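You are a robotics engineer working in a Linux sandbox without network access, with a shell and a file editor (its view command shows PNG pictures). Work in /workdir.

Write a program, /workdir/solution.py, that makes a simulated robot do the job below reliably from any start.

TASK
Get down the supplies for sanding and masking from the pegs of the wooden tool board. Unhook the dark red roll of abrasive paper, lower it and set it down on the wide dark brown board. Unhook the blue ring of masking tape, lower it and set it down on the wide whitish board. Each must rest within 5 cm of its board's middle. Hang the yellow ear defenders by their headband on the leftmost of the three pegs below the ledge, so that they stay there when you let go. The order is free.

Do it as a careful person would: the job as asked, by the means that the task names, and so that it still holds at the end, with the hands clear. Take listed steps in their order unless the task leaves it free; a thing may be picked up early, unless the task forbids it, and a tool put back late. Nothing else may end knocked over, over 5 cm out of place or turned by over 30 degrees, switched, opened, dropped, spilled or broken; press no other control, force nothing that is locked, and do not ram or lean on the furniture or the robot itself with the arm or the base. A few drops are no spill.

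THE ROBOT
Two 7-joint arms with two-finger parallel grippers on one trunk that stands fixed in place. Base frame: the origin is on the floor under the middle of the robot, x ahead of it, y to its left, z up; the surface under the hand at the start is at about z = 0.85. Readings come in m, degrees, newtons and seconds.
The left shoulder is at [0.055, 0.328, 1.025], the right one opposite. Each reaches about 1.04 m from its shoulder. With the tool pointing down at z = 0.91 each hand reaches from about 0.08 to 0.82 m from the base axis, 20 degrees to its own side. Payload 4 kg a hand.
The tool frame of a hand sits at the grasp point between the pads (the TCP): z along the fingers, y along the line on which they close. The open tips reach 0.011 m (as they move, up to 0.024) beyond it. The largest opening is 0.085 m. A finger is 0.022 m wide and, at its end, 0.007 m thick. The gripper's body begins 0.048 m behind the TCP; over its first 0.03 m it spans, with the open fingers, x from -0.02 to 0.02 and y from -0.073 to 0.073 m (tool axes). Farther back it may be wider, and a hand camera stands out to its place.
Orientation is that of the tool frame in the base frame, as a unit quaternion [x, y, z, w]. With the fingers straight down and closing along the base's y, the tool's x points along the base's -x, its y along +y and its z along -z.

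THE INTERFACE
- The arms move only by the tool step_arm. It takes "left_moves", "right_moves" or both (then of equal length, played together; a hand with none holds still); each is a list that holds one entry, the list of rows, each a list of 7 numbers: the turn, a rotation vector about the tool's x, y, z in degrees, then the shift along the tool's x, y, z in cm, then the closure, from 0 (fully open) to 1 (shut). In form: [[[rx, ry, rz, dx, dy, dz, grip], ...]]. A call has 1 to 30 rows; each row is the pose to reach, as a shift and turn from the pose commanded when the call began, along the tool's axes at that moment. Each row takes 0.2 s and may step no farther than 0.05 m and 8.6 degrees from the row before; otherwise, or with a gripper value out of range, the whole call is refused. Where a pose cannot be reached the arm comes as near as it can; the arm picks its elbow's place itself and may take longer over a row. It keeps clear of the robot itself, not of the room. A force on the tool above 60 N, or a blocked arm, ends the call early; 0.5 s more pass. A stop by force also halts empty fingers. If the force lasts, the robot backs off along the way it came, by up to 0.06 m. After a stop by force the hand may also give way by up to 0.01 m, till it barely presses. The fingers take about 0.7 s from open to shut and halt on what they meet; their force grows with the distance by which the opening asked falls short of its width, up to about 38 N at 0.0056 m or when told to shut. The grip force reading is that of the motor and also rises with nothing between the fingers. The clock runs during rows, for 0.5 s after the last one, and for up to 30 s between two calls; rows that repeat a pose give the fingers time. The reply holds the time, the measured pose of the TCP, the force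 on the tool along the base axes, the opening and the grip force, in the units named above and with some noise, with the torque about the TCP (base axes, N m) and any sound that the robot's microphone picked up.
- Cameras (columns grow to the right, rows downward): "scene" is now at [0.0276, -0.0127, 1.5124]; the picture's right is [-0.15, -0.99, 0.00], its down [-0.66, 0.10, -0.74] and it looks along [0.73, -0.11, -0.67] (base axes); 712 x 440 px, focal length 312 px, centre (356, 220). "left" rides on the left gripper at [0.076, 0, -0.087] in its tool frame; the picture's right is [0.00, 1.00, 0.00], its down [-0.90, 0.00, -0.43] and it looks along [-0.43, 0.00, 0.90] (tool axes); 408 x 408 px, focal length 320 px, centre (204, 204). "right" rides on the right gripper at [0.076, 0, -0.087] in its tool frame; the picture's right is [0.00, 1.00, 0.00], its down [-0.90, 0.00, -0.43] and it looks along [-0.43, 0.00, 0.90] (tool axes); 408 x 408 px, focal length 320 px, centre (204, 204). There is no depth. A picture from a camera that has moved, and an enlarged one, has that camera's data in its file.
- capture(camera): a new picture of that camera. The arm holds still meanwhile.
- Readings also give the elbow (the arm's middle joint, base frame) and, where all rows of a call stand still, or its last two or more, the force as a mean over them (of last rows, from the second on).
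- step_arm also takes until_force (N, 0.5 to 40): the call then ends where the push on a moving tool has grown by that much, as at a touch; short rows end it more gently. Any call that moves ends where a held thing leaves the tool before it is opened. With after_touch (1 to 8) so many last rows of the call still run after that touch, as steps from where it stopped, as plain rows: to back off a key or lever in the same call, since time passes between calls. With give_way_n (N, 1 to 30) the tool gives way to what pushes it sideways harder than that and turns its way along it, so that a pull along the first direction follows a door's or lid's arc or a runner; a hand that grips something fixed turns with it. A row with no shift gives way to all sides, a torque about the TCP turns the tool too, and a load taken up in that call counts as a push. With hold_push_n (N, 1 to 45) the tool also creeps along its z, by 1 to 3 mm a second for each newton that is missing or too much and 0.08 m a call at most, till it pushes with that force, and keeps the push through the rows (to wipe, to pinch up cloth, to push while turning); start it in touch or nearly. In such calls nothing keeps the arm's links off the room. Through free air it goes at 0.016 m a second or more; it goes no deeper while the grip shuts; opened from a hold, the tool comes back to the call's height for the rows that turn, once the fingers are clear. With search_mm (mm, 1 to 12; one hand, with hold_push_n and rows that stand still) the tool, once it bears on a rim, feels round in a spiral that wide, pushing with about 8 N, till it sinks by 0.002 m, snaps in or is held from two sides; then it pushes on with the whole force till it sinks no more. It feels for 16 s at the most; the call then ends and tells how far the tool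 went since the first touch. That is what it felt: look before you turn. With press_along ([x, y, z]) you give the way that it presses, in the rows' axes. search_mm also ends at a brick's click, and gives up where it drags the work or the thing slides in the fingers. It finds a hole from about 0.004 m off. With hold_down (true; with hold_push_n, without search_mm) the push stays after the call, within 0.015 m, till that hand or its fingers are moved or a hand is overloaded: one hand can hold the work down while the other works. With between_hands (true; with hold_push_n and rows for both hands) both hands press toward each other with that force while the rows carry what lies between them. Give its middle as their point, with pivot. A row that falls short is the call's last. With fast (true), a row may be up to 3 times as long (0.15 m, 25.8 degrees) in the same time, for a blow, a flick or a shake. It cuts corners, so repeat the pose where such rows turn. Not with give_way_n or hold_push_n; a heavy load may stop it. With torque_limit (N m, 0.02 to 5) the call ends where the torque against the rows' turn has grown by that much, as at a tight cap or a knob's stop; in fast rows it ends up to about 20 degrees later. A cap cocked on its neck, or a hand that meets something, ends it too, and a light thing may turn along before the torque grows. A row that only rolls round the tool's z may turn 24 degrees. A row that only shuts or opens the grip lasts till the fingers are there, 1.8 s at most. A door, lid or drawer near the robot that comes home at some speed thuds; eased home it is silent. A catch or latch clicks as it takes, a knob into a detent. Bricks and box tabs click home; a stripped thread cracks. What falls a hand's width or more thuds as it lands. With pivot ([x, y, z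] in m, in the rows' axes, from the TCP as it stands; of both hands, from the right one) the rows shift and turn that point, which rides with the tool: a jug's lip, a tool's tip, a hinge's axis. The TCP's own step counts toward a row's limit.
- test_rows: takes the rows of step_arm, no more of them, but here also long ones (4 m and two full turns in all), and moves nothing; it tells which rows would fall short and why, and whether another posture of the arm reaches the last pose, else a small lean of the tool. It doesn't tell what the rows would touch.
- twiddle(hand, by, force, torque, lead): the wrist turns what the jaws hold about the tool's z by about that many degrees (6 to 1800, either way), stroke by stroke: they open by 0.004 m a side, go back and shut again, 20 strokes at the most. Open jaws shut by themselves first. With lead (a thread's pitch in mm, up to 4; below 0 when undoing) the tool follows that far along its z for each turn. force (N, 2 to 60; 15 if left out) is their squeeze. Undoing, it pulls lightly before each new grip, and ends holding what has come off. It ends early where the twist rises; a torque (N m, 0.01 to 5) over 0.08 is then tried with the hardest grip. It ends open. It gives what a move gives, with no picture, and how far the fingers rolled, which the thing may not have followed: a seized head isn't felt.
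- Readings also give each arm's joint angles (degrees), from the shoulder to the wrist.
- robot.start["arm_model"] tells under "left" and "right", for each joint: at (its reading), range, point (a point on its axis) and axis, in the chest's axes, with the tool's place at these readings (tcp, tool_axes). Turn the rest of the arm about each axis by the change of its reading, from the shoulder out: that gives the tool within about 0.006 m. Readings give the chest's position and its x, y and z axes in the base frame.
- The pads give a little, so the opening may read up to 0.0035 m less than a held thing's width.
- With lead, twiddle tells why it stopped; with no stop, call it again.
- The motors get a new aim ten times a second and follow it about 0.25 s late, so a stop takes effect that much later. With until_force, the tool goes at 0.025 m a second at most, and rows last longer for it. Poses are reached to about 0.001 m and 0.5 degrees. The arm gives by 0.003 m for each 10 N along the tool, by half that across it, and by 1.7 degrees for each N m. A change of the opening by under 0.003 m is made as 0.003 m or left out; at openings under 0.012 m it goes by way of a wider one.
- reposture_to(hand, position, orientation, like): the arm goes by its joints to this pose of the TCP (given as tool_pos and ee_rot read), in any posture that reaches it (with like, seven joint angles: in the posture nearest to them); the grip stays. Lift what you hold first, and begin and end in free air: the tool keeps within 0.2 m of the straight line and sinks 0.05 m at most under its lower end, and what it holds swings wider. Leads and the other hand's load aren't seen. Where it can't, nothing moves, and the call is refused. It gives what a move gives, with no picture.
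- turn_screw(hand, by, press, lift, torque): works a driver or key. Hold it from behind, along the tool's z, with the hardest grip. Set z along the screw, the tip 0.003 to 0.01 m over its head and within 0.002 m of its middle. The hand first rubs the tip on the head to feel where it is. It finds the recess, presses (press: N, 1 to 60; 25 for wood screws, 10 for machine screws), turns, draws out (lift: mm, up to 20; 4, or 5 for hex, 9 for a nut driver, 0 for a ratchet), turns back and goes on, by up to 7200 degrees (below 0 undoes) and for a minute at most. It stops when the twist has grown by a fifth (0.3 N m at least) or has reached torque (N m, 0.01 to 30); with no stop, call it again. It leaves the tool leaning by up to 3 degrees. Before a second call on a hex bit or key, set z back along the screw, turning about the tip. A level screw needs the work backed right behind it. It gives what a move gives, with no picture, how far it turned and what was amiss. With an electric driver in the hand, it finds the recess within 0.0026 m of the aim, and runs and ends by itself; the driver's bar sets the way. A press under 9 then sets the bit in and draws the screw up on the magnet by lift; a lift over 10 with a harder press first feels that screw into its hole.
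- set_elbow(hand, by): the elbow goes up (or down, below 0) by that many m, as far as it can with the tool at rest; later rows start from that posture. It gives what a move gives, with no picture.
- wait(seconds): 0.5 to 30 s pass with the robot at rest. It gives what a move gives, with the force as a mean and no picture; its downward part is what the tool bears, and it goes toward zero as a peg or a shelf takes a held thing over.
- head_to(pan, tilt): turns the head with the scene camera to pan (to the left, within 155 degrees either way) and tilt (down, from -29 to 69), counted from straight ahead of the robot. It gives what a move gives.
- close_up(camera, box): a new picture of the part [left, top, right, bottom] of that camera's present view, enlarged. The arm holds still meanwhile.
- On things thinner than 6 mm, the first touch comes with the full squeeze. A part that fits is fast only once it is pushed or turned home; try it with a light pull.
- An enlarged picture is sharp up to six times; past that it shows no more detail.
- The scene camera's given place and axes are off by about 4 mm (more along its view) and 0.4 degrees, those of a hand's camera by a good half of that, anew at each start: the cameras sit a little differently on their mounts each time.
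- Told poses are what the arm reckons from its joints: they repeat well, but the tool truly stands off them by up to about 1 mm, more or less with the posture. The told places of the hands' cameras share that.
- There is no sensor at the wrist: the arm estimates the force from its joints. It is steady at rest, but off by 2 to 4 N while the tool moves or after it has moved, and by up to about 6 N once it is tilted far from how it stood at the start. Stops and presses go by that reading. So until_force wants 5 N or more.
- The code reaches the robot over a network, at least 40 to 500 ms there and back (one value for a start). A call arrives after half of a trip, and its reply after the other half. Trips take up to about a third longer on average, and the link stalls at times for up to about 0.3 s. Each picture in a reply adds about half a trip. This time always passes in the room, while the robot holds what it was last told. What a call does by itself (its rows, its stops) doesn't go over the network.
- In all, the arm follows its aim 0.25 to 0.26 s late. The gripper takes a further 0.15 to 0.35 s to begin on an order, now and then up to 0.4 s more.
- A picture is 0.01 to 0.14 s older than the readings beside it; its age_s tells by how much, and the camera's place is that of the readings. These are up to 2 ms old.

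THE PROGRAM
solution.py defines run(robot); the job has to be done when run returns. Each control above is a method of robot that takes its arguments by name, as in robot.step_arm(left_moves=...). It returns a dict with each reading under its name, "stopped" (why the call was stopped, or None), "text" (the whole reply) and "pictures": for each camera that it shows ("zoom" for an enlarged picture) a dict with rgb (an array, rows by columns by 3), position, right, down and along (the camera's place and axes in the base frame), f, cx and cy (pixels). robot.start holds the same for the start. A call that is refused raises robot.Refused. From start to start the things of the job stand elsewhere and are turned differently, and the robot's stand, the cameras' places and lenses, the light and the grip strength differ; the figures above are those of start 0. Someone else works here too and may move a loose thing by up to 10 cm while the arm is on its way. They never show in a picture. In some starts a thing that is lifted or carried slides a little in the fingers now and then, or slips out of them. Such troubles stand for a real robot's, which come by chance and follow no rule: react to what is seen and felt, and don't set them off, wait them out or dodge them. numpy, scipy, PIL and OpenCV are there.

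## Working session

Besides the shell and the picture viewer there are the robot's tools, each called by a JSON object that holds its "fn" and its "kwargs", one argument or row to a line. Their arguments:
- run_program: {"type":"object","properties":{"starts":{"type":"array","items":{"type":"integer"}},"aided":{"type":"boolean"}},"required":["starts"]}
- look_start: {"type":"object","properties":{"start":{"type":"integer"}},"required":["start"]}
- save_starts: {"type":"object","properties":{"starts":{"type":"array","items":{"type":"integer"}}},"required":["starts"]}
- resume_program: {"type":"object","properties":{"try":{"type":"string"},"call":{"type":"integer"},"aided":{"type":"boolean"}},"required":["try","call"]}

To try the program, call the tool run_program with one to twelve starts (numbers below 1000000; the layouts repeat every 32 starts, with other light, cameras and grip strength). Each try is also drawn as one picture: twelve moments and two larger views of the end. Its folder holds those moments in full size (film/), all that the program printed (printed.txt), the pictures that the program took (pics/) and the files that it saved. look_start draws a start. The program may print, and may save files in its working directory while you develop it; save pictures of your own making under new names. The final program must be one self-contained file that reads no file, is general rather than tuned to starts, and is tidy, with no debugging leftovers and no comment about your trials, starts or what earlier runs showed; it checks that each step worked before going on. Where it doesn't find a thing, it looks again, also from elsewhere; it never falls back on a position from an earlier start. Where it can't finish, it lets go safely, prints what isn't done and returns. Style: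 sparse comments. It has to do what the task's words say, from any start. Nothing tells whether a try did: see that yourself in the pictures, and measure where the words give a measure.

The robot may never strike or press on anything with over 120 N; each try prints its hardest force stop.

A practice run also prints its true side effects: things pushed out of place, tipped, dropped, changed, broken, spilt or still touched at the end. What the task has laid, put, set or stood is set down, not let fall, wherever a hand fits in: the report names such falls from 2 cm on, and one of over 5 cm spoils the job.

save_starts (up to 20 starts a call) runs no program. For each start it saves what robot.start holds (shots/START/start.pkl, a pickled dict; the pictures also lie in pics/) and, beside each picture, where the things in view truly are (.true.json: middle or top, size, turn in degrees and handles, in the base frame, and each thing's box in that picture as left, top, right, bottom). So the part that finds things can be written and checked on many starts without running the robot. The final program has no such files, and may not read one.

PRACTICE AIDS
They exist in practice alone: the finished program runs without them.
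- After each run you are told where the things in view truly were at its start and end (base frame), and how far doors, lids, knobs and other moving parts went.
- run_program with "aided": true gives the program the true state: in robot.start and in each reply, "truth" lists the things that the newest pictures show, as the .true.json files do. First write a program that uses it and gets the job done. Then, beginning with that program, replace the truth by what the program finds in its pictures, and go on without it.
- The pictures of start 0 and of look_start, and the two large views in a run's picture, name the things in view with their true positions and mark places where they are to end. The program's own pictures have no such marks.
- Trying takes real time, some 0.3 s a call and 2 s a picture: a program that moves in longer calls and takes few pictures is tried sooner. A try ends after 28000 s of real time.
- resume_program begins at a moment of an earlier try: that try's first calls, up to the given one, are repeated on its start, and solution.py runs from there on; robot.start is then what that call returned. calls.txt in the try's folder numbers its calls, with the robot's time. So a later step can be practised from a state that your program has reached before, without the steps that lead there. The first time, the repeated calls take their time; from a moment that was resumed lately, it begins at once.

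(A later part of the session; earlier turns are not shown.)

```bash
cd /workdir; cat dev/40_board*; cat dev/20_ring*
```

```text
# ---------------------------------------------------------------- boards and pegs

CELL = 0.004


def bench_grid(middle, half, z):
    xs, ys = (m + np.arange(-h, h, CELL) for m, h in zip(middle[:2], half))
    return np.stack(np.meshgrid(xs, ys, [z], indexing='ij'), -1)[:, :, 0]


def board_evidence(board, view, grid):
    """Per cell: 1 where it looks like the board, -1 like the bench, 0 where nothing can be told."""
    if board.pale:
        measure = -(view.warmth + 0.15 * view.light) / 0.15
    else:
        measure = (view.purple - 0.03 * view.light) / 0.11
    other = view.mask('blue') | view.mask('red') | view.mask('yellow') | (view.tint < -0.3) | (view.light < 3.3)
    layers = np.dstack([cv2.GaussianBlur(measure, (0, 0), 1.2), cv2.dilate(other, np.ones((5, 5)))])
    values, seen = view.sample(layers.astype(np.float32), grid)
    seen &= values[..., 1] < 0.5
    level = values[..., 0]
    if seen.sum() < 200:
        return np.zeros(level.shape, np.float32)
    bench = np.percentile(level[seen], 30)
    for size in (200, 50, 50):
        bare = seen & (np.abs(level - bench) < 0.5)
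        total, share = (cv2.blur(cv2.blur(a.astype(np.float32), (size, size)), (size, size)) for a in (bare * level, bare))
        bench = (total + 0.01 * bench) / (share + 0.01)
    level = level - bench
    return (np.clip((level - 0.45) * 4, -1, 1) * (seen & (level < 2.2))).astype(np.float32)


def find_board(board, views, before=None):
    """The middle of the board's top and its long way, or None. With 'before' it follows a board seen earlier."""
    middle, half = (before[0], (0.27, 0.27)) if before else (np.array([0.48, 0]), (0.33, 0.9))
    grid = bench_grid(middle, half, BENCH + board.height)
    evidence = sum(board_evidence(board, view, grid) for view in views)
    like, unlike = np.minimum(evidence, 3 * evidence), np.minimum(-0.7 * evidence, -1.4 * evidence)
    cells = bench_grid(np.zeros(2), (0.16, 0.16), 0)
    best = None
    for yaw in range(0, 180, 3):
        axes = turn(Z, yaw)
        beyond = (np.abs(cells @ axes[:, :2]) - BOARD_SIZE / 2).max(-1)
        score = sum(cv2.filter2D(image, -1, part * CELL ** 2 / BOARD_SIZE.prod(), borderType=cv2.BORDER_CONSTANT)
                    for image, part in ((like, beyond < 0), (unlike, (beyond > 0.004) & (beyond < 0.024))))
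        if before:
            score = score - 0.4 * np.linalg.norm(grid - before[0], axis=-1) + 0.05 * abs(axes[:, 0] @ before[1])
        cell = np.unravel_index(np.argmax(score), score.shape)
        if best is None or score[cell] > best[0]:
            best = score[cell], grid[cell], axes[:, 0]
    log('board', board.name, best)  #D
    return best[1:] if best[0] > (0.25 if before else 0.6) else None


def find_peg(views, near, slack):
    """The bare steel tip of a peg, and how clearly it shows in the worst of the views."""
    steps = [np.arange(-s, s, 0.001) for s in slack]
    grid = near + np.stack(np.meshgrid(*steps, indexing='ij'), -1).reshape(len(steps[0]), -1, 3)
    spots = []
    for view in views:
        size = PEG_RADIUS * view.f / view.depth(near)
        spot = cv2.GaussianBlur(view.warmth, (0, 0), 2.5 * size) - cv2.GaussianBlur(view.warmth, (0, 0), 0.6 * size)
        values, seen = view.sample(spot, grid)
        spots.append(values * seen)
    cell = np.unravel_index(np.argmax(np.sum(spots, 0) + np.min(spots, 0)), grid.shape[:2])
    return grid[cell], min(s[cell] for s in spots)


# ---------------------------------------------------------------- rings

def ring_rims(ring, centre, axis, eye):
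    """Points on the two outer rims, and on the coloured face's inner rim that is turned to the eye."""
    half = axis * ring.width / 2 * np.sign(axis @ (eye - centre) or 1)
    rim = circle(centre, axis, ring.outer)
    return np.vstack([rim + half, rim - half]), circle(centre + half, axis, ring.face)


def ring_mask(ring, centre, axis, view):
    body, hole = ring_rims(ring, centre, axis, view.origin)
    return view.paint(view.paint(np.zeros(view.shape, np.uint8), body), hole, 0)


def ring_match(ring, centre, axis, view, blob):
    """Overlap of a coloured blob with the part of the ring that should show."""
    model = ring_mask(ring, centre, axis, view) & (1 - view.hidden)
    return (model & blob).sum() / max((model | blob).sum(), 1)


def blob_edge(view, blob):
    rim = cv2.morphologyEx(blob, cv2.MORPH_GRADIENT, cv2.getStructuringElement(cv2.MORPH_CROSS, (3, 3)))
    rim[cv2.dilate(view.hidden, np.ones((5, 5))) > 0] = 0
    pixels = np.argwhere(rim)[:, ::-1].astype(float)
    return pixels[np.linspace(0, len(pixels) - 1, min(len(pixels), 300)).astype(int)]


def fit_ring(ring, centre, axis, edges, stiffness=1.0):
    """Pose of the ring whose outline runs along the edge pixels of (view, pixels) pairs."""
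    basis = frame(axis, np.eye(3)[np.argmin(np.abs(axis))])

    def pose(x):
        return centre + x[:3] * 0.01, unit(basis @ [x[3] * 0.2, x[4] * 0.2, 1])

    def misfit(x):
        out = [x * 0.3 * stiffness]
        for view, pixels in edges:
            body, hole = ring_rims(ring, *pose(x), view.origin)
            out.append(np.minimum(inside_by(view.outline(body), pixels), -inside_by(view.outline(hole), pixels)))
        return np.concatenate(out)

    x = np.ones(5) * 1e-3
    for loss, scale in (('soft_l1', 4), ('cauchy', 1)):
        x = least_squares(lambda d: misfit(x + d - 1), np.ones(5), loss=loss, f_scale=scale,
                          diff_step=3e-3, max_nfev=25, xtol=1e-3).x + x - 1
    return pose(x)


def ring_candidates(ring, view, near=None, within=0.2):
    """(match, centre, axis) for each blob that may be the ring, the best first."""
    count, labels, stats, _ = cv2.connectedComponentsWithStats(view.mask(ring.colour))
    axes = [X, Z, Y, unit(X + Y), unit(X - Y), unit(X + Z), unit(X - Z), unit(Y + Z), unit(Y - Z)]
    found = []
    for i in 1 + np.argsort(-stats[1:count, cv2.CC_STAT_AREA])[:6]:
        blob = (labels == i).astype(np.uint8)
        pixels = blob_edge(view, blob)
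        if len(pixels) < 60:
            continue
        middle, radius = cv2.minEnclosingCircle(pixels.astype(np.float32))
        ray = view.ray(middle)
        centre = view.origin + ray * 1.05 * ring.outer * view.f / radius / (ray @ view.axes[2]) ** 1.5
        if near is not None and np.linalg.norm(np.cross(near - view.origin, ray)) > within:
            continue
        best = (0,)
        guesses = sorted(((ring_match(ring, centre, a, view, blob), k) for k, a in enumerate(axes)), reverse=True)
        for first, k in guesses[:3]:
            if first < 0.35 or best[0] > 0.88:
                break
            c, a = fit_ring(ring, centre, axes[k], [(view, pixels)])
            if c[2] > BENCH - 0.04 and (near is None or np.linalg.norm(c - near) < within):
                best = max(best, (ring_match(ring, c, a, view, blob), c, a), key=lambda fit: fit[0])
        if best[0] > 0.45:
            found.append(best)
    return sorted(found, key=lambda fit: -fit[0])


def find_ring(ring, view, near=None, like=None):
    """The ring's pose at the tool board or on the bench, and its match; or None."""
    for match, centre, axis in ring_candidates(ring, view, near):
        at_wall = centre[0] > 0.75 and centre[2] < BENCH + 0.45
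        if match > 0.62 and (at_wall or centre[2] < BENCH + 0.11):
            log('ring', ring.name, round(match, 2), centre, axis)  #D
            return settled(ring, ring_pose(centre, axis, like)), match
    return None


def follow_ring(ring, view, pose, stiffness=1.0):
    """The ring's pose, where it shows close to the given one; else None."""
    centre, axis = pose[0], pose[1][:, 2]
    _, labels = cv2.connectedComponents(view.mask(ring.colour))
    touched = np.unique(labels[ring_mask(ring, centre, axis, view) > 0])
    blob = np.isin(labels, touched[touched > 0]).astype(np.uint8)
    pixels = blob_edge(view, blob)
    if len(pixels) < 60:
        return None
    centre, axis = fit_ring(ring, centre, axis, [(view, pixels)], stiffness)
    log('follow', ring.name, centre, axis, round(ring_match(ring, centre, axis, view, blob), 2), 'from', pose[0], pose[1][:, 2])  #D
    return (centre, frame(axis, pose[1][:, 1])) if ring_match(ring, centre, axis, view, blob) > 0.72 else None


def ring_pose(centre, axis, like=None):
    """A ring's own frame: z along its axis, away from the hand; y toward the wall that is pinched."""
    if like is None:
        like = frame(unit(X - 2 * Z), Y if abs(axis[1]) < 0.8 else X)
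    return centre, frame(axis * np.sign(axis @ like[:, 2]), like[:, 1])


def settled(ring, pose):
    """A ring that seems to lie nearly flat does lie flat."""
    (x, y, z), axes = pose
    if angle(axes[:, 2], -Z) > 15:
        return pose
    return np.array([x, y, max(z, BENCH + ring.width / 2)]), frame(-Z, axes[:, 1])


def track_ring(ring, views, pose):
    seen = follow_ring(ring, views[-1], pose)
    if seen is None or apart(seen, pose) > 0.02:
        found = find_ring(ring, views[-1], *pose)
        seen = found[0] if found else seen
    return seen and settled(ring, seen)


def fit_held_ring(ring, view, tool, held):
    """The ring's pose in the tool frame after it has slid or turned between the pads."""
    pose = placed(tool, held)
    seen = follow_ring(ring, view, pose, 2.0)
    if seen is None:
        fits = [fit for fit in ring_candidates(ring, view, pose[0], 0.08) if fit[0] > 0.72]
        seen = ring_pose(*fits[0][1:], pose[1]) if fits else pose
    return placed(inverse(tool), seen)


def ring_grasp(ring, lean, roll):
    """Tool pose in the ring's frame for a pinch on its wall, and the width that the fingers meet."""
    sin, cos = abs(np.sin(np.radians(lean))), np.cos(np.radians(lean))
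    sunk = min(ring.width - 0.005, 0.028) - 0.013 * sin
    inner = np.sqrt(ring.inner ** 2 - ((0.011 + sunk / 2 * sin) / cos) ** 2)
    axes = turn(Y, lean) @ turn(Z, roll)
    wall = np.array([0, ring.outer + inner, sunk - ring.width]) / 2
    return (wall + axes[:, 2] * (sunk / 2 / cos - 0.023), axes), ring.outer - inner


def ring_flat(ring, top, way):
    return top + Z * ring.width / 2, frame(-Z, way)


def ring_on(ring, pose, place, tolerance):
    d = pose[0] - ring_flat(ring, *place)[0]
    return np.hypot(*d[:2]) < tolerance and abs(d[2]) < 0.025 and angle(pose[1][:, 2], -Z) < 20
```

```bash
cd /workdir; cat dev/70_job*
```

```text
# ---------------------------------------------------------------- the job

class Job(Body):
    """Each step looks first, moves only what is out of place, and tells whether it moved anything."""

    def __init__(self, robot):
        super().__init__(robot)
        self.head = self.home = tuple(robot.start['head pan, tilt'])
        self.overview = None
        self.held = None
        self.cargo = None
        self.upset = False
        self.laid = set()
        self.troubles = Counter()
        self.failed_grasps = []

    # ---- looking

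    def views(self):
        """The usual view of the bench first, then other head poses, then the hand cameras."""
        for hand in HANDS:
            self.park(hand)
        for pan, tilt in ((0, 0), (28, 0), (-28, 0), (0, 22)):
            head = self.home[0] + pan, min(self.home[1] + tilt, 68)
            if head != self.head:
                self.call('head_to', pan=head[0], tilt=head[1])
                self.head, self.overview = head, None
            if head != self.home:
                yield self.look('scene')
                continue
            self.overview = self.overview or self.look('scene')
            yield self.overview
        if self.peg is None:
            return
        for hand, sides in (('left', (0.1, -0.2)), ('right', (-0.45, -0.75))):
            for side, (ahead, slope) in product(sides, ((-0.5, 0), (-0.28, 0.8))):
                try:
                    self.go(hand, self.peg + [ahead, side, -0.05], frame(slope * X - Z, -Y))
                except Trouble:
                    continue
                yield self.look(hand)
            self.park(hand)

    def search(self, name, find):
        for view in self.views():
            found = find(view)
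            if found is not None:
                return found
        raise Trouble(f'the {name} cannot be found')

    def spot_ring(self, ring, view):
        if view.camera in HANDS:
            finds = [find_ring(ring, view)]
        else:
            finds = []
            for _, centre, _ in ring_candidates(ring, view)[:3]:
                zoom = self.zoom(view, centre, 2 * ring.outer)
                finds.append(zoom and find_ring(ring, zoom, centre))
                if finds[-1] and finds[-1][1] > 0.85:
                    break
        return max(filter(None, finds), key=lambda find: find[1], default=[None])[0]

    def locate_pegs(self):
        """The leftmost peg, from the rings that hang on two of the three and from the bare one."""
        tips = []
        for ring in (TAPE, ROLL):
            try:
                centre = self.search(ring.name, lambda view: self.spot_ring(ring, view))[0]
            except Trouble:
                continue
            if centre[2] > BENCH + 0.2:
                tips.append(centre + Z * (ring.inner - PEG_RADIUS))
        if not tips:
            raise Trouble('the pegs cannot be found')
        right, left = (pick(tips, key=lambda tip: tip[1]) for pick in (min, max))
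        self.peg = np.array([min(tip[0] for tip in tips), *left[1:]])
        step, view = Y * (left[1] - right[1]), next(self.views())
        if len(tips) == 2 and not self.bare_peg(view, right - step) and self.bare_peg(view, left + step):
            self.peg = self.peg + step
        log('peg', self.peg)  #D

    def bare_peg(self, view, near):
        zoom = self.zoom(view, near, 0.08)
        log('bare', near, zoom and find_peg([zoom], near, (0.01, 0.03, 0.03)))  #D
        return zoom is not None and find_peg([zoom], near, (0.01, 0.03, 0.03))[1] > 0.1

    def measure_peg(self, hand):
        self.grip(hand, 0.085)
        views = []
        for side in np.array([0.055, -0.055]) * np.sign(self.pose(hand)[0][1] - self.peg[1]):
            self.reach(hand, self.peg + [-0.12, side, -0.02], frame(X, -Y))
            views.append(self.look(hand))
        tip, clarity = find_peg(views, self.peg - X * 0.02, (0.04, 0.02, 0.02))
        log('tip', tip, clarity, 'was', self.peg)  #D
        self.slide(hand, self.pose(hand)[0] - X * 0.05)
        if clarity < 0.06:
            raise Trouble('the leftmost peg is not seen bare')
        self.peg = tip

    # ---- taking hold and letting go

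    def make_room(self, hand):
        self.overview = None
        self.park(HANDS[1 - HANDS.index(hand)])

    def choose(self, options, hands, view, own):
        """The easiest of the (cost, pose, grasp, gap, goal poses) options, as a plan for one hand."""
        crowd = view.clutter * (1 - cv2.dilate(own, np.ones((9, 9))))
        best = np.inf, None
        for (cost, pose, grasp, gap, goals), hand in product(options, hands):
            p, R = placed(pose, grasp)
            arm = self.arms[hand]
            cost += 0.7 * arm.effort(p, R) + 0.3 * (arm.effort(p - R[:, 2] * 0.16, R) + arm.effort(p + Z * 0.07, R))
            cost += 6 * sum(apart((p, R), failed) < 0.03 for failed in self.failed_grasps)
            if cost >= best[0]:
                continue
            cost += min(min(arm.effort(*placed(goal, grasp)) for goal in goals), 12)
            if p[2] < BENCH + 0.2:
                balls = p + HAND_BALLS[2:, :3] @ R.T
                room = np.minimum(balls[:, 2] - BENCH, self.peg[0] + 0.07 - balls[:, 0]) - HAND_BALLS[2:, 3]
                fingers = np.array(list(product((-0.012, 0, 0.012), np.linspace(-1, 1, 7) * (gap / 2 + 0.022), [0.02])))
                cost += 200 * max(0.01 - room.min(), 0) + 3 * view.sample(crowd, p + fingers @ R.T)[0].mean()
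            if cost < best[0]:
                best = cost, Plan(hand, pose, grasp, gap)
        if best[1] is None:
            raise Trouble('it is out of reach')
        log('plan', round(best[0], 2), best[1].hand, *placed(best[1].pose, best[1].grasp)[1].T[1:])  #D
        return best[1]

    def take(self, plan, replan, track):
        """Close in on a thing in stages, looking again at each, and shut the fingers on it."""
        hand, stage, stages, views = plan.hand, 0, (0.15, 0.08, 0.04), []
        self.make_room(hand)
        for _ in range(10):
            p, R = placed(plan.pose, plan.grasp)
            self.reach(hand, p - R[:, 2] * stages[stage], R)
            views = views[-3:] + [self.look(hand)]
            pose = track(views, plan.pose)
            if pose is None:
                raise Trouble('it is no longer where it was')
            if apart(pose, plan.pose) > 0.022:
                if stage:
                    self.slide(hand, p - R[:, 2] * stages[0])
                plan, stage = replan(pose, [hand], views[-1]), 0
                continue
            plan, stage = plan._replace(pose=pose), stage + 1
            if stage == 1:
                self.grip(hand, plan.gap + 0.02)
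            if stage == len(stages):
                break
        else:
            raise Trouble('it does not keep still')
        p, R = placed(plan.pose, plan.grasp)
        self.slide(hand, p - R[:, 2] * 0.036, R)
        self.failed_grasps.append((p, R))
        if self.feel(hand, p, R, 7, 0.006) > 0.006:
            raise Trouble('something is in the way of the fingers')
        if not max(plan.gap - 0.015, 0.002) < self.grip(hand, 0) < plan.gap + 0.014:
            self.grip(hand, plan.gap + 0.02)
            raise Trouble('the fingers did not get a proper hold')
        self.failed_grasps.pop()
        self.held = placed(inverse(self.pose(hand)), plan.pose)
        return plan

    def carry(self, hand, cargo):
        self.cargo = cargo
        self.load[hand] = np.column_stack([self.held[0] + cargo.balls[:, :3] @ self.held[1].T, cargo.balls[:, 3]])

    def see_held(self, hand):
        view = self.look(hand)
        self.held = self.cargo.refit(view, self.pose(hand), self.held)
        self.carry(hand, self.cargo)
        return view

    def lift(self, hand):
        """Raise a thing clear of its neighbours and draw it in from the bench's edge or from the wall."""
        p, R = self.pose(hand)
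        inward = X * np.clip(0.5 - p[0], -0.08, 0.08)
        if self.play(hand, [(p + Z * 0.13 * s + inward * max(2 * s - 1, 0), R) for s in np.linspace(0, 1, 13)[1:]]):
            raise Trouble('it cannot be lifted')

    def tool_for(self, pose, shift=0):
        return placed((pose[0] + shift, pose[1]), inverse(self.held))

    def let_go(self, hand, way, wider):
        self.load[hand] = None
        self.grip(hand, self.width(hand) + wider)
        self.slide(hand, self.pose(hand)[0] + way * 0.06, step=0.008)

    def draw_back(self, hand):
        """Get clear of the pegs or of the things on the bench."""
        p, R = self.pose(hand)
        if self.peg is not None and p[2] > BENCH + 0.25 and p[0] > self.peg[0] - 0.12:
            self.slide(hand, np.array([self.peg[0] - 0.14, *p[1:]]), step=0.01)
        elif p[2] < BENCH + 0.12:
            self.slide(hand, p - R[:, 2] * 0.04, step=0.008)
            self.slide(hand, self.pose(hand)[0] + Z * (BENCH + 0.13 - p[2]), step=0.012)

    def put_aside(self, hand):
        """Set what the hand holds down on a place that is known to be free for it."""
        def cost(pose):
            p, R = self.tool_for(pose, Z * 0.13)
            return self.arms[hand].effort(p, R) + Rot.from_matrix(self.pose(hand)[1].T @ R).magnitude()

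        self.see_held(hand)
        pose = min(self.cargo.resting, key=cost)
        log('aside', pose[0], pose[1][:, 1])  #D
        self.reach(hand, *self.tool_for(pose, Z * 0.13))
        self.see_held(hand)
        self.slide(hand, *self.tool_for(pose, Z * 0.07))
        self.feel(hand, *self.tool_for(pose, -Z * 0.025), 6, 0.035)
        self.let_go(hand, -self.pose(hand)[1][:, 2], 0.034)

    def recover(self):
        """After a trouble, get both hands clear, empty and open."""
        if not self.upset:
            return
        self.overview = None
        for hand in HANDS:
            self.draw_back(hand)
            if self.load[hand] is not None:
                self.put_aside(hand)
                self.draw_back(hand)
            if self.width(hand) < 0.08:
                self.grip(hand, 0.085)
        self.upset = False
        self.call('wait', seconds=2)

    # ---- rings

    def ring_options(self, ring, pose, place):
        centre, axes = pose
        above = place[0] + Z * 0.12
        goals = [ring_flat(ring, above, side * place[1]) for side in (1, -1)]
        if centre[2] > BENCH + 0.2:
            for side, roll in ((-1, 0), (1, 180)):
                yield (0, (centre, frame(axes[:, 2], side * Y)), *ring_grasp(ring, 0, roll), goals)
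            return
        goals += [ring_flat(ring, above, side * np.cross(Z, place[1])) for side in (1, -1)]
        for face, way, lean, roll in product((0, 180), range(0, 360, 30), (0, 18, -18, 35, -35), (0, 180)):
            turned = centre, axes @ turn(Y, face) @ turn(Z, way)
            grasp, gap = ring_grasp(ring, lean, roll)
            down = angle(placed(turned, grasp)[1][:, 2], -Z)
            if down < 62:
                yield (lean / 22) ** 2 + (down / 60) ** 2, turned, grasp, gap, goals

    def lay_ring(self, hand, ring, place):
        """Bring the ring over its board, which is watched on the way down, and set it there."""
        heights, stage, way = (0.13, 0.07), 0, None
        for _ in range(8):
            if way is None:
                ways = [(turn(Z, a) @ place[1], a) for a in (0, 180, 90, 270, 45, 135, 225, 315)]
                way = min(ways, key=lambda w: 1.5 * abs(np.sin(np.radians(w[1]))) + self.arms[hand].effort(
                    *self.tool_for(ring_flat(ring, place[0], w[0]), Z * heights[0])))[0]
            self.reach(hand, *self.tool_for(ring_flat(ring, place[0], way), Z * heights[stage]))
            view = self.see_held(hand)
            seen = find_board(ring.board, [view], place) or find_board(ring.board, [view, self.look('scene')], place)
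            if seen is None:
                raise Trouble(f'the {ring.board.name} is no longer where it was')
            moved, place = np.linalg.norm(seen[0] - place[0]) > 0.025, seen
            if moved:
                self.draw_back(hand)
                stage, way = 0, None
            elif stage == 0:
                stage = 1
            else:
                goal = ring_flat(ring, place[0], way)
                self.slide(hand, *self.tool_for(goal, Z * 0.025))
                if 0.002 < self.feel(hand, *self.tool_for(goal, -Z * 0.013), 6, 0.024) < 0.028:
                    self.let_go(hand, -self.pose(hand)[1][:, 2], 0.018)
                    return place
                self.draw_back(hand)
                stage, way = 0, None
        raise Trouble(f'it cannot be set down on the {ring.board.name}')

    def ring_in_place(self, ring, place):
        """Look from close above whether the ring lies flat in the middle of its board."""
        def cost(option):
            hand, p, R = option
            return self.arms[hand].effort(p, R) + 8 * apart(self.pose(hand), (p, R))

        facing = [frame(slope * X - Z, turn(Z, a) @ place[1]) for a in range(0, 360, 90) for slope in (0, 0.35)]
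        hand, p, R = min(((h, place[0] - R[:, 2] * 0.17, R) for h in HANDS for R in facing), key=cost)
        self.make_room(hand)
        self.reach(hand, p, R)
        self.grip(hand, 0.085)
        view = self.look(hand)
        place, found = find_board(ring.board, [view], place), find_ring(ring, view, place[0])
        return bool(place and found and ring_on(ring, found[0], place, 0.03))

    def bring_down(self, ring):
        place = self.search(ring.board.name, lambda view: find_board(ring.board, [view]))
        pose, view = self.search(ring.name, lambda view: (seen := self.spot_ring(ring, view)) and (seen, view))
        if ring in self.laid and (ring_on(ring, pose, place, 0.025) or self.ring_in_place(ring, place)):
            return False
        self.laid.discard(ring)

        def replan(pose, hands, view):
            return self.choose(self.ring_options(ring, pose, place), hands, view, view.mask(ring.colour))

        hand, (centre, _), _, _ = self.take(replan(pose, HANDS, view), replan, partial(track_ring, ring))
        resting = [ring_flat(ring, place[0], turn(Z, a) @ place[1]) for a in range(0, 360, 45)]
        self.carry(hand, Cargo(np.array([[0, 0, 0, ring.outer]]), resting, partial(fit_held_ring, ring)))
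        if centre[2] > BENCH + 0.2:
            p = self.pose(hand)[0]
            if abs(centre[1] - self.peg[1]) < 0.06:
                self.peg = centre + Z * (ring.inner - PEG_RADIUS)
            self.slide(hand, p + Z * 0.009, step=0.004)
            if self.feel(hand, p + [-0.075, 0, 0.016], None, 12, 0.01) > 0.01:
                raise Trouble('it does not come off its peg')
            self.slide(hand, p + [-0.14, 0, 0.01])
        else:
            self.lift(hand)
        place = self.lay_ring(hand, ring, place)
        self.laid.add(ring)
        if not self.ring_in_place(ring, place):
            raise Trouble(f'it does not lie in the middle of the {ring.board.name}')
        return True

    # ---- ear defenders

    def band_options(self, pose):
        for face, degrees, lean in product((0, 180), (40, -40, 55, -55), (0, 20, -20)):
            turned, grasp = (pose[0], pose[1] @ turn(Y, face)), band_grasp(degrees, lean)
            down = angle(placed(turned, grasp)[1][:, 2], -Z)
            sagged = placed(hanging(self.peg), placed(band_grasp(degrees, lean - 6), inverse(grasp)))
            if down < 80:
                yield (abs(degrees) - 40) / 15 + abs(lean) / 2 + (down / 60) ** 2, turned, grasp, 0.01, [sagged]

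    def aim_band(self, hand):
        """See how they sit in the fingers now, and find a pose on the peg that keeps the hand under the ledge."""
        self.see_held(hand)
        options = []
        for pitch, yaw in product(range(0, 15, 2), range(-24, 25, 6)):
            goal, depth = hanging_askew(self.peg, pitch, yaw)
            p, R = self.tool_for(goal, Z * 0.022)
            beyond = np.maximum(self.peg + LEDGE_EDGE - p - HAND_BALLS[:, :3] @ R.T, 0)
            gap = (np.hypot(beyond[:, 0], beyond[:, 2]) - HAND_BALLS[:, 3]).min()
            if gap > 0.004 and depth > 0.014 and (effort := self.arms[hand].effort(p, R)) < 9:
                cost = effort + (pitch / 6) ** 2 + (yaw / 12) ** 2 - 300 * depth - 150 * min(gap, 0.015)
                options.append((cost, goal, depth))
                _LOG.append((cost, pitch, yaw, round(depth, 4), round(gap, 4), round(effort, 1)))  #D
        log('aim', min(_LOG[1:], default=None)); del _LOG[1:]  #D
        if not options:
            raise Trouble('they have turned too far in the fingers')
        return min(options, key=lambda option: option[0])[1:]

    def hook(self, hand):
        """Pass the headband over the peg, lower it until the peg bears it, and let go."""
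        out, over = hanging(self.peg)[1][:, 2], Z * 0.022
        goal, depth = self.aim_band(hand)
        for _ in range(3):
            for back in (0.17, 0.075):
                self.reach(hand, *self.tool_for(goal, over + out * back))
                goal, depth = self.aim_band(hand)
            self.slide(hand, *self.tool_for(goal, over + out * 0.06))
            if self.feel(hand, *self.tool_for(goal, over - out * 0.003), 8, depth - 0.01) < depth - 0.01:
                top = self.pose(hand)[0] + out * 0.003
                self.slide(hand, top)
                if 0.002 < self.feel(hand, top - Z * 0.036, None, 5, 0.022) < 0.024:
                    self.let_go(hand, out, 0.018)
                    return
                self.slide(hand, top, step=0.008)
            self.slide(hand, self.pose(hand)[0] + out * 0.07, step=0.008)
        raise Trouble('the headband does not find the peg')

    def seen_on_peg(self, hand):
        self.make_room(hand)
        self.reach(hand, self.peg + [-0.16, 0, -0.06], frame(X, -Y))
        self.grip(hand, 0.085)
        return on_peg(self.look(hand), self.peg)

    def hang_up(self):
        view = next(self.views())
        zoom = self.zoom(view, hanging(self.peg)[0] - Z * 0.04, 0.16)
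        if zoom is not None and zoom.mask('yellow').mean() > 0.01:
            nearest = min(HANDS, key=lambda hand: self.arms[hand].effort(self.peg - X * 0.16, frame(X, -Y)))
            if on_peg(zoom, self.peg) or self.seen_on_peg(nearest):
                return False
        pose, view = self.search('ear defenders', lambda view: (seen := find_defenders(view)) and (seen, view))

        def replan(pose, hands, view):
            return self.choose(self.band_options(pose), hands, view, np.minimum(draw_defenders(view, *pose), 1))

        plan = replan(pose, HANDS, view)
        hand = plan.hand
        self.make_room(hand)
        self.measure_peg(hand)
        origin, axes = self.take(plan, replan, track_defenders).pose
        middle = origin - axes[:, 1] * CUP_DROP / 2
        resting = [(middle + turn(Z, a) @ (origin - middle), turn(Z, a) @ axes) for a in (0, 15, -15)]
        self.carry(hand, Cargo(DEFENDER_BALLS, resting, fit_held_band))
        self.lift(hand)
        self.hook(hand)
        if not self.seen_on_peg(hand):
            raise Trouble('they did not stay on the peg')
        return True

    # ---- the whole

    def attempt(self, name, step):
        """Try a step until it works or has failed too often. Tells whether it is done and whether anything moved."""
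        before = self.troubles[name]
        while self.troubles[name] < 7:
            try:
                self.recover()
                if self.peg is None:
                    self.locate_pegs()
                return True, step() or self.troubles[name] > before
            except (Trouble, self.robot.Refused) as trouble:
                print(f'{name}: {trouble}')
                log('TROUBLE at t', self.now['t'], name, trouble)  #D
                self.troubles[name] += 1
                self.upset = True
        return False, self.troubles[name] > before

    def finish(self):
        for _ in range(3):
            try:
                self.recover()
                for hand in HANDS:
                    self.park(hand)
                return
            except (Trouble, self.robot.Refused) as trouble:
                print(f'clearing the hands: {trouble}')
                self.upset = True


def run(robot):
    job = Job(robot)
    steps = {f'{ring.name} onto the {ring.board.name}': partial(job.bring_down, ring) for ring in (TAPE, ROLL)}
    steps['ear defenders onto the leftmost peg'] = job.hang_up
    for _ in range(4):
        job.overview = None
        results = {name: job.attempt(name, step) for name, step in steps.items()}
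        if not any(moved for _, moved in results.values()):
            break
    job.finish()
    undone = [name for name, (done, _) in results.items() if not done]
    print('Not done: ' + '; '.join(undone) if undone else 'All done.')
```

```bash
cd /workdir; cat dev/50_arm* dev/60_body*; cat dev/dbg.py dev/exp4.py dev/show.sh dev/t_d2.py dev/util3.py dev/t_b2.py dev/t_b3.py
```

```text
# ---------------------------------------------------------------- arms

def rot_z(a):
    c, s, o, i = np.cos(a), np.sin(a), np.zeros_like(a), np.ones_like(a)
    return np.moveaxis(np.array([[c, -s, o], [s, c, o], [o, o, i]]), (0, 1), (-2, -1))


def rot_y(a):
    c, s, o, i = np.cos(a), np.sin(a), np.zeros_like(a), np.ones_like(a)
    return np.moveaxis(np.array([[c, o, s], [o, i, o], [-s, o, c]]), (0, 1), (-2, -1))


def euler_zyz(R, flip):
    return (np.arctan2(flip * R[:, 1, 2], flip * R[:, 0, 2]), flip * np.arccos(np.clip(R[:, 2, 2], -1, 1)),
            np.arctan2(flip * R[:, 2, 1], -flip * R[:, 2, 0]))


class Arm:
    """Kinematics of one arm, worked out from the robot's own model of it."""

    def __init__(self, model, chest):
        points = np.array(model['point'] + [model['tcp']], float)
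        axes = np.array(model['axis'], float)
        self.tool = np.array(model['tool_axes'], float).T
        for i, at in enumerate(model['at']):
            R = turn(axes[i], -at)
            points[i + 1:] = (points[i + 1:] - points[i]) @ R.T + points[i]
            axes[i + 1:] = axes[i + 1:] @ R.T
            self.tool = R @ self.tool
        self.points = points + chest
        self.sign = np.sign([axes[i, 1 if i % 2 else 2] for i in range(7)])
        self.low, self.high = np.array(model['range'], float).T
        self.shoulder = np.array([*self.points[0, :2], self.points[1, 2]])
        self.upper, self.fore, self.hand = np.diff(self.points[[1, 3, 5, 7], 2])

    def forward(self, q):
        """Elbow, wrist, TCP and tool axes for each row of joint angles."""
        a = np.radians(np.atleast_2d(q)) * self.sign
        R, p, places = np.eye(3), self.points[0], []
        for i in range(7):
            R = R @ (rot_y if i % 2 else rot_z)(a[:, i])
            p = p + R @ (self.points[i + 1] - self.points[i])
            places.append(p)
        return places[2], places[4], places[6], R @ self.tool

    def postures(self, p, R):
        """Joint angles that reach a pose, for a sweep of elbow places."""
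        line = p - self.hand * R[:, 2] - self.shoulder
        d = np.linalg.norm(line)
        if not 0.2 < d < self.upper + self.fore - 0.01:
            return np.zeros((0, 7))
        n = line / d
        up = unit(Z - n * n[2])
        swivel = np.radians(np.arange(-70, 71, 5.0))
        along = (d * d + self.upper ** 2 - self.fore ** 2) / (2 * d)
        out = np.outer(np.cos(swivel), up) + np.outer(np.sin(swivel), np.cross(n, up))
        elbow = n * along + out * np.sqrt(self.upper ** 2 - along ** 2)
        u, f = elbow / self.upper, (line - elbow) / self.fore
        y = np.cross(u, f)
        y /= np.linalg.norm(y, axis=1, keepdims=True)
        upper = np.stack([np.cross(y, u), y, u], -1)
        bend = np.arccos(np.clip((u * f).sum(1), -1, 1))
        wrist = np.swapaxes(upper @ rot_y(bend), 1, 2) @ R @ self.tool.T
        q = np.degrees(np.concatenate([np.column_stack([*euler_zyz(upper, a), bend, *euler_zyz(wrist, b)])
                                       for a in (1, -1) for b in (1, -1)])) * self.sign
        return q[((q > self.low + 4) & (q < self.high - 4)).all(1)]

    def strain(self, q):
        """Low for an elbow-up posture far from the joints' ends and from a stretched arm."""
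        room = np.minimum(q - self.low, self.high - q)
        return (((q / [110, 400, 55, 1e3, 90, 300, 200]) ** 2).sum(-1) + np.exp(-(room - 4) / 9).sum(-1) * 2
                + (np.maximum(60 - q[..., 3], 0) / 20) ** 2 + 0.4 * np.exp(-(q[..., 5] / 15) ** 2))

    def effort(self, p, R):
        q = self.postures(p, R)
        return self.strain(q).min() if len(q) else np.inf


# ---------------------------------------------------------------- moving

# Balls (x, y, z, radius) in the tool frame that cover fingers, gripper, camera and wrist.
HAND_BALLS = np.array([[0, 0.03, 0, 0.025], [0, -0.03, 0, 0.025], [0, 0.045, -0.055, 0.03], [0, -0.045, -0.055, 0.03],
                       [0.076, 0, -0.09, 0.025], [0, 0, -0.11, 0.05], [0.04, 0, -0.16, 0.06], [0, 0, -0.22, 0.05]])


class Body:
    """The robot's controls, with paths that keep clear of the room."""

    def __init__(self, robot):
        self.robot = robot
        self.now = robot.start
        chest = np.array(robot.start['chest position'])
        self.arms = {h: Arm(robot.start['arm_model'][h], chest) for h in HANDS}
        self.closure = dict.fromkeys(HANDS, 0.0)
        self.load = dict.fromkeys(HANDS)
        self.peg = None

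    def call(self, control, **args):
        reply = getattr(self.robot, control)(**args)
        if 'left_tool_pos' in reply:
            self.now = reply
        return reply

    def pose(self, hand):
        return np.array(self.now[hand + '_tool_pos']), Rot.from_quat(self.now[hand + '_ee_rot']).as_matrix()

    def joints(self, hand):
        return np.array(self.now[hand + '_joint angles'], float)

    def width(self, hand):
        return self.now[hand + '_gripper_width']

    def balls(self, hand, q, load=True):
        """Centres (postures, balls, 3) and radii of balls that cover the arm and what it holds."""
        arm = self.arms[hand]
        elbow, wrist, tcp, R = arm.forward(q)
        t = np.linspace(0, 1, 5)[:, None]
        upper = arm.shoulder + (elbow - arm.shoulder)[:, None] * t[:-1]
        fore = elbow[:, None] + (wrist - elbow)[:, None] * t
        tool = HAND_BALLS if self.load[hand] is None or not load else np.vstack([HAND_BALLS, self.load[hand]])
        centres = np.concatenate([upper, fore, tcp[:, None] + tool[:, :3] @ np.swapaxes(R, 1, 2)], 1)
        return centres, np.concatenate([[0.07] * 5, [0.06] * 4, tool[:, 3]])

    def clearance(self, hand, q):
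        """Least distance of each posture from the bench with its things, the tool board and the other arm."""
        centres, radii = self.balls(hand, q)
        x, y, z = np.moveaxis(centres, -1, 0)
        gaps = [np.maximum(z - BENCH - 0.07, 0.16 - x)]
        if self.peg is not None:
            ahead, left, up = np.moveaxis(centres - self.peg, -1, 0)
            gaps += [-0.03 - ahead,
                     np.maximum(-0.1 - ahead, z - BENCH - 0.2),
                     np.maximum(-0.42 - ahead, 0.33 - left),
                     np.max([-0.3 - ahead, 0.85 + left, z - BENCH - 0.25], 0)]
        other = HANDS[1 - HANDS.index(hand)]
        others, sizes = self.balls(other, self.joints(other))
        gaps.append((np.linalg.norm(centres[:, :, None] - others[0], axis=-1) - sizes).min(-1))
        return (np.min(gaps, 0) - radii)[:, 1:].min(1)

    def passable(self, hand, a, b):
        """Whether the straight joint path is clear, or at least never tighter than at its ends."""
        gaps = self.clearance(hand, np.linspace(a, b, 25))
        ramp = np.minimum(np.linspace(gaps[0], gaps[0] + 0.08, 25), np.linspace(gaps[-1] + 0.08, gaps[-1], 25))
        return bool((gaps >= np.minimum(ramp, 0.025) - 0.01).all())

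    def best_postures(self, hand, p, R, after):
        arm = self.arms[hand]
        q = arm.postures(p, R)
        if not len(q):
            return q
        gaps = self.clearance(hand, q)
        cost = arm.strain(q) + np.abs(q - after).max(1) / 150 + 30 * np.maximum(0.02 - gaps, 0)
        return q[[i for i in np.argsort(cost) if gaps[i] > -0.1][:8]]

    def route(self, hand, goals):
        """Postures that lead by clear joint paths to one of the goals, with as few stops as can be."""
        arm, start = self.arms[hand], self.joints(hand)
        for goal in goals:
            if self.passable(hand, start, goal):
                return [goal]
        chance = np.random.default_rng(0)
        for goal in goals:
            stops = start + (goal - start) * chance.random((800, 1))
            stops += chance.normal(size=(800, 7)) * chance.random((800, 1)) * [35, 25, 15, 35, 25, 35, 0]
            stops = stops[((stops > arm.low + 5) & (stops < arm.high - 5)).all(1)]
            stops = stops[self.clearance(hand, stops) > 0.025]
            length = np.linalg.norm(stops - start, axis=1) + np.linalg.norm(stops - goal, axis=1)
            rise = np.maximum(arm.forward(stops)[2][:, 2] - BENCH - 0.45, 0)
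            outward, inward = [], []
            for q in stops[np.argsort(length + 10 * arm.strain(stops) + 600 * rise)[:200]]:
                first, second = self.passable(hand, start, q), self.passable(hand, q, goal)
                if first and second:
                    return [q, goal]
                outward += [q] * first
                inward += [q] * second
            for a, b in product(outward[:15], inward[:15]):
                if self.passable(hand, a, b):
                    return [a, b, goal]
        raise Trouble(f'the {hand} arm finds no clear way')

    def go(self, hand, p, R):
        """Travel through free air along a clear path of the joints."""
        route = self.route(hand, self.best_postures(hand, p, R, self.joints(hand))[::2])
        _, _, ps, Rs = self.arms[hand].forward(np.array(route))
        ps[-1], Rs[-1] = p, R
        for stop in zip(ps, Rs, route):
            if self.load[hand] is not None or not self.reposture(hand, *stop):
                self.sweep(hand, *stop)

    def reposture(self, hand, p, R, q):
        try:
            reply = self.call('reposture_to', hand=hand, position=p.tolist(),
                              orientation=Rot.from_matrix(R).as_quat().tolist(), like=q.tolist())
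        except self.robot.Refused:
            log('refused', sys.exc_info()[1])  #D
            return False
        log('go', hand, p, 'q', np.round(q), 'got', np.round(self.joints(hand)), 't', reply['t'], reply['stopped'])  #D
        if reply['stopped']:
            raise Trouble(f'the {hand} arm was stopped on its way')
        return True

    def sweep(self, hand, p, R, q):
        """Lead the tool, gently at both ends, along the curve that it draws when the joints go straight to q."""
        share = np.linspace(0, 1, 400)[:, None]
        _, _, ps, Rs = self.arms[hand].forward(np.linspace(self.joints(hand), q, 400))
        p0, R0 = self.pose(hand)
        ps += (1 - share) * (p0 - ps[0]) + share * (p - ps[-1])
        first, last = (Rot.from_matrix(a @ b.T).as_rotvec() for a, b in ((R0, Rs[0]), (R, Rs[-1])))
        turns = Rot.from_rotvec((1 - share) * first + share * last) * Rot.from_matrix(Rs)
        steps = np.maximum(np.linalg.norm(np.diff(ps, axis=0), axis=1) / 0.022,
                           np.degrees((turns[1:] * turns[:-1].inv()).magnitude()) / 3.8)
        done = np.append(0, np.cumsum(steps))
        t = np.linspace(0, 1, int(done[-1]) + 3)[1:]
        picks = np.minimum(np.searchsorted(done, done[-1] * t * t * (3 - 2 * t)), 399)
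        stopped = self.play(hand, list(zip(ps[picks], turns[picks].as_matrix())))
        log('sweep q', np.round(q), 'got', np.round(self.joints(hand)))  #D
        if stopped:
            raise Trouble(f'the {hand} arm was stopped on its way')

    def slide(self, hand, p, R=None, step=0.02, touch=None):
        """Move along a straight line. Tells whether a touch or stop ended it."""
        p0, R0 = self.pose(hand)
        spin = np.zeros(3) if R is None else Rot.from_matrix(R0.T @ R).as_rotvec()
        n = int(np.ceil(max(np.linalg.norm(p - p0) / step, np.degrees(np.linalg.norm(spin)) / 4, 2)))
        return self.play(hand, [(p0 + (p - p0) * s, R0 @ Rot.from_rotvec(spin * s).as_matrix())
                                for s in np.arange(1, n + 1) / n], touch)

    def play(self, hand, path, touch=None):
        guard = {'until_force': touch} if touch else {}
        for i in range(0, len(path), 30):
            p0, R0 = self.pose(hand)
            rows = [[*Rot.from_matrix(R0.T @ R).as_rotvec(degrees=True).tolist(), *(100 * (p - p0) @ R0).tolist(),
                     self.closure[hand]] for p, R in path[i:i + 30]]
            reply = self.call('step_arm', **{hand + '_moves': [rows]}, **guard)
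            log('play', hand, len(rows), path[i:i + 30][-1][0], 'at', self.pose(hand)[0], 'F', reply[hand + '_force'], 'w', self.width(hand), 't', reply['t'], (reply['stopped'] or '')[:110], {k: v for k, v in reply.items() if k not in self.robot.start and 'allow' not in k and k != 'truth'} or '')  #D
            self.check_load(hand, reply)
            if reply['stopped']:
                return True
            (p, R), (p1, R1) = path[i:i + 30][-1], self.pose(hand)
            if np.linalg.norm(p1 - p) > 0.02 or Rot.from_matrix(R1.T @ R).magnitude() > 0.12:
                raise Trouble(f'the {hand} arm falls short')
        return False

    def reach(self, hand, p, R):
        p0, R0 = self.pose(hand)
        if np.linalg.norm(p - p0) > 0.13 or Rot.from_matrix(R0.T @ R).magnitude() > 0.5:
            self.go(hand, p, R)
        elif self.slide(hand, p, R):
            raise Trouble(f'the {hand} arm was stopped on its way')

    def feel(self, hand, p, R, force, slack):
        """Move slowly to p or to a touch, and tell how far short the tool ends. An early touch is tried again."""
        for again in range(3):
            before = self.pose(hand)[0]
            stopped = self.slide(hand, p, R, step=0.004, touch=force)
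            short = np.linalg.norm(self.pose(hand)[0] - p) if stopped else 0.0
            if short < slack or again and np.linalg.norm(self.pose(hand)[0] - before) < 0.005:
                break
        return short

    def grip(self, hand, opening):
        self.closure[hand] = float(np.clip(1 - opening / 0.085, 0, 1))
        reply = self.call('step_arm', **{hand + '_moves': [[[0] * 6 + [self.closure[hand]]] * 3]})
        log('grip', hand, opening, self.width(hand), reply[hand + '_finger_force'], reply[hand + '_force'], reply['stopped'])  #D
        return self.width(hand)

    def check_load(self, hand, reply):
        if self.load[hand] is not None and (self.width(hand) < 0.0015 or 'left the' in (reply['stopped'] or '')):
            self.load[hand] = None
            raise Trouble('it slipped out of the fingers')

    def park(self, hand):
        p = self.arms[hand].shoulder * [0, 1.35, 0] + [0.27, 0, BENCH + 0.33]
        if np.linalg.norm(self.pose(hand)[0] - p) > 0.02:
            self.go(hand, p, frame(-Z, -Y))

    def look(self, camera, box=None):
        """A new view, with the robot's own parts marked as hiding what lies behind them."""
        if box is None:
            view = View(self.call('capture', camera=camera)['pictures'][camera])
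        else:
            view = View(self.call('close_up', camera=camera, box=box)['pictures']['zoom'])
        view.camera = camera
        if camera in HANDS:
            p, R = self.pose(camera)
            parts = [p + block @ R.T for block in finger_blocks(self.width(camera))]
        else:
            parts = [part for hand in HANDS for part in self.arm_blocks(hand)]
        for part in parts:
            part = part[view.depth(part) > 0.005]
            if len(part) > 3:
                view.paint(view.hidden, part)
        return view

    def arm_blocks(self, hand):
        (centres,), radii = self.balls(hand, self.joints(hand), load=False)
        ball = np.array([unit(d) for d in product((-1, 0, 1), repeat=3) if any(d)])
        points = centres[:, None] + ball * radii[:, None, None] * 1.15
        return [np.vstack([points[i], points[i + 1 if i < 8 else 14]]) for i in range(len(points))]

    def zoom(self, view, point, radius):
        """The scene camera's enlarged view of a place, or None where that is outside its picture."""
        middle, half = view.project(point), max(radius * view.f / view.depth(point), 37)
        size = np.array(view.shape[::-1])
        if (middle < 0).any() or (middle > size).any():
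            return None
        box = np.clip([middle - half, middle + half], 0, size)
        return self.look('scene', np.round(box).astype(int).ravel().tolist())
import sys  #D
np.set_printoptions(precision=4, suppress=True, linewidth=250, legacy='1.25')  #D
_LOG = []  #D
def log(*a):  #D
    if not _LOG: _LOG.append(open('log.txt', 'w'))  #D
    print(*a, file=_LOG[0], flush=True)  #D


# test harness: lets go of the load once, part way through a carry
_play, _sweep, _carry = Body.play, Body.sweep, Job.carry
_S = {'n': 0, 'last': None, 'arm': False, 'done': False}
def carry(self, hand, cargo):
    if cargo is not _S['last']:
        _S['last'] = cargo; _S['n'] += 1
    _carry(self, hand, cargo)
def sweep(self, hand, *a):
    _S['arm'] = self.load[hand] is not None and _S['n'] in _S['which'] and not _S.get(_S['n'])
    try: _sweep(self, hand, *a)
    finally: _S['arm'] = False
def play(self, hand, path, touch=None):
    if _S['arm']:
        _S['arm'] = False; _S[_S['n']] = True
        k = max(1, int(len(path) * _S['rng'].random()))
        _play(self, hand, path[:k])
        log('INJECT drop at', self.pose(hand)[0])
        self.call('step_arm', **{hand + '_moves': [[[0] * 6 + [0.4]] * 4]})
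        self.call('step_arm', **{hand + '_moves': [[[0] * 6 + [1.0]] * 4]})
        return _play(self, hand, path[k:k + 2] or path[-1:])
    return _play(self, hand, path, touch)
Body.play, Body.sweep, Job.carry = play, sweep, carry
_run = run
def run(robot):
    _S['rng'] = np.random.default_rng(int(np.asarray(robot.start['pictures']['scene']['rgb']).sum()))
    _S['which'] = (3, 4)
    _run(robot)
#!/bin/bash
# condensed log
f=$(ls $1/log.txt $1/*/log.txt $1/printed.txt 2>/dev/null | head -1)
sed -E "s/ \{'stopped in row.*//; s/ \{'left_mean.*//; s/array//g; s/ +/ /g; s/: the force on the tool changed.*//; s/ \{'hardest press.*/ HP/" $f | cut -c1-${2:-210}
exec(open('/workdir/dev/util3.py').read())
import re, time, subprocess
CAM=np.array([[0,1,0],[-0.903,0,-0.430],[-0.430,0,0.903]])
def hand_view(f,width):
    v=View(load(f)); R=(np.linalg.inv(CAM)@v.axes).T; p=v.origin-R@[0.076,0,-0.087]
    for block in finger_blocks(width):
        part=p+block@R.T; part=part[v.depth(part)>0.005]
        if len(part)>3: v.paint(v.hidden,part)
    return v,p
def nums(s): return [float(x) for x in re.findall(r'-?\d+\.\d*',s)]
def sequences(run):
    L=subprocess.run(['dev/show.sh',run,'200'],capture_output=True,text=True).stdout.splitlines()
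    pics=[f for f in sorted(glob.glob(run+'/pics/*.png')) if ('left' in f or 'right' in f)]
    P=[]
    for f in pics:
        d=json.load(open(f[:-4]+'.json')); R=(np.linalg.inv(CAM)@np.array([d[k] for k in('right','down','along')])).T
        P.append(np.array(d['position'])-R@[0.076,0,-0.087])
    seqs=[];k=0;w=0.085;at=None
    for l in L:
        if l.startswith('tip'): seqs.append([]); w=0.085
        if l.startswith('grip') and ' 0.03 ' in l: w=0.03
        if l.startswith('go'): at=nums(l)[:3]
        if l.startswith('play'): at=nums(l)[3:6]
        if l.startswith('track') and seqs:
            for j in range(k,len(pics)):
                if np.linalg.norm(P[j]-at)<0.004: k=j+1; n=nums(l); seqs[-1].append((pics[j],w,np.array(n[:3]),np.array(n[3:6]),np.array(n[6:9]))); break
    return [s for s in seqs if s]
OUT=[]
def log(*a): OUT.append(a)
if __name__=='__main__':
  for run in sys.argv[1:]:
    for seq in sequences(run):
        print(run,len(seq)); views=[]; pose=seq[0][2],frame(seq[0][4],seq[0][3])
        for f,w,o,y,z in seq[:6]:
            views=views[-3:]+[hand_view(f,w)[0]]; OUT.clear(); t=time.time()
            pose=track_defenders(views,pose) or pose
            for a in OUT:
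                if a[0]=='refit': print('   ',os.path.basename(f)[:3],a[1],a[2],a[3],np.round([p[2] for p in a[4]],3),end='')
            print(' ->',pose[0],np.round(pose[1][:,2],2),'old',o,round(time.time()-t,1))
for f in ('00_head','dbg','10_view','20_ring','30_ear','40_board','50_arm','60_body','util2'): exec(open(f'/workdir/dev/{f}.py').read())
import os
def log(*a):
    global LB; LB=a
SHOTS=sorted(int(s) for s in os.listdir('/workdir/shots'))
def shot(s):
    st=pickle.load(open(f'/workdir/shots/{s}/start.pkl','rb'))
    class R:
        start=st
        @staticmethod
        def capture(camera): return {'pictures':st['pictures']}
    b=Body(R); v=b.look('scene')
    T={t['name']:t for t in json.load(open(f'/workdir/shots/{s}/pics/000_scene.true.json'))['things']}
    return v,T,b
def parked_view(f,s):
    _,T,b=shot(s); b.now=dict(b.now)
    for h in HANDS: b.now[h+'_joint angles']=[-20,-10,7,91,1,99,27]
    class R:
        @staticmethod
        def capture(camera): return {'pictures':{'scene':load(f)}}
    b.robot=R
    return b.look('scene'),T,b
def run_scenes():
    for f in sorted(glob.glob('/workdir/runs/00[78]_start*/pics/*_scene.png')):
        s=int(f.split('start')[1].split('/')[0]); n=int(os.path.basename(f)[:3])
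        if 0<n<150 and not (s in (0,4) and n>100): yield (f[14:].replace('/pics',''),*parked_view(f,s)[:2])
exec(open('dev/util3.py').read())
if len(sys.argv)>1: exec(open(sys.argv[1]).read())
from multiprocessing import Pool
def scores(board,v):
    grid = bench_grid(np.array([0.55, 0]), (0.4, 0.9), BENCH + board.height)
    ev=board_evidence(board,v,grid)
    cells = bench_grid(np.zeros(2), (0.16, 0.16), 0); best=-9
    for yaw in range(0,180,6):
        beyond = (np.abs(cells @ turn(Z,yaw)[:, :2]) - BOARD_SIZE / 2).max(-1)
        kernel = np.where(beyond < 0, 1.0, -0.7 * (beyond < 0.02)) * CELL ** 2 / BOARD_SIZE.prod()
        best=np.maximum(best,cv2.filter2D(ev, -1, kernel.astype(np.float32), borderType=cv2.BORDER_CONSTANT))
    return grid,best,ev
def one(a):
    n,v,T=a; o=[]
    for r,k in ((TAPE,'ash board'),(ROLL,'walnut board')):
        if k not in T: o+=[(9,0,0,0)]; continue
        g,S,ev=globals().get("scores2",scores)(r.board,v); d=np.linalg.norm(g[...,:2]-T[k]['centre'][:2],axis=-1)
        i=np.argmax(np.where(d<.1,S,-9)); j=np.argmax(np.where(d>.14,S,-9))
        o+=[(round(float(S.flat[i]),2),round(float(d.flat[i]),3),round(float(S.flat[j]),2),g.reshape(-1,3)[j][:2].round(2).tolist())]
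    return n,o
items=[(s,*shot(s)[:2]) for s in SHOTS]+list(run_scenes())
cv2.setNumThreads(1)
R=Pool(2).map(one,items)
for k in (0,1):
    print('lowest true',[(n,o[k][:2]) for n,o in sorted(R,key=lambda r:r[1][k][0])[:12]])
    print('worst err',[(n,o[k][:2]) for n,o in sorted(R,key=lambda r:-r[1][k][1])[:8]])
    print('highest false',[(n,o[k]) for n,o in sorted(R,key=lambda r:-r[1][k][2])[:8]])
exec(open('dev/util3.py').read())
for f in sorted(glob.glob('runs/00[78]_start[1235789]/pics/*_[lr]*t.png')):
    s=int(f.split('start')[1].split('/')[0]); T={t['name']:t for t in json.load(open(f'shots/{s}/pics/000_scene.true.json'))['things']}
    v=handview(f,.022); p,R=v.tool
    for r,k in ((TAPE,'ash board'),(ROLL,'walnut board')):
        c=np.array([*T[k]['centre'][:2],.87]); L=turn(Z,T[k]['yaw'])@X
        if R[2,2]<-.9 and np.linalg.norm((p-c)[:2])<.06 and p[2]<1.06 and int(os.path.basename(f)[:3])>0:
            if p[2]>1.03: v=handview(f,.085)
            o=[]
            for d in ([0,0,0],[.07,.07,0],[-.07,.07,0],[0,-.1,0]):
                find_board(r.board,[v],(c+d,L)); o+=[f'{LB[2][0]:.2f}/{np.linalg.norm((LB[2][1]-c)[:2])*1000:.0f}']
            print(f[5:],k,round(p[2],2),*o)
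```

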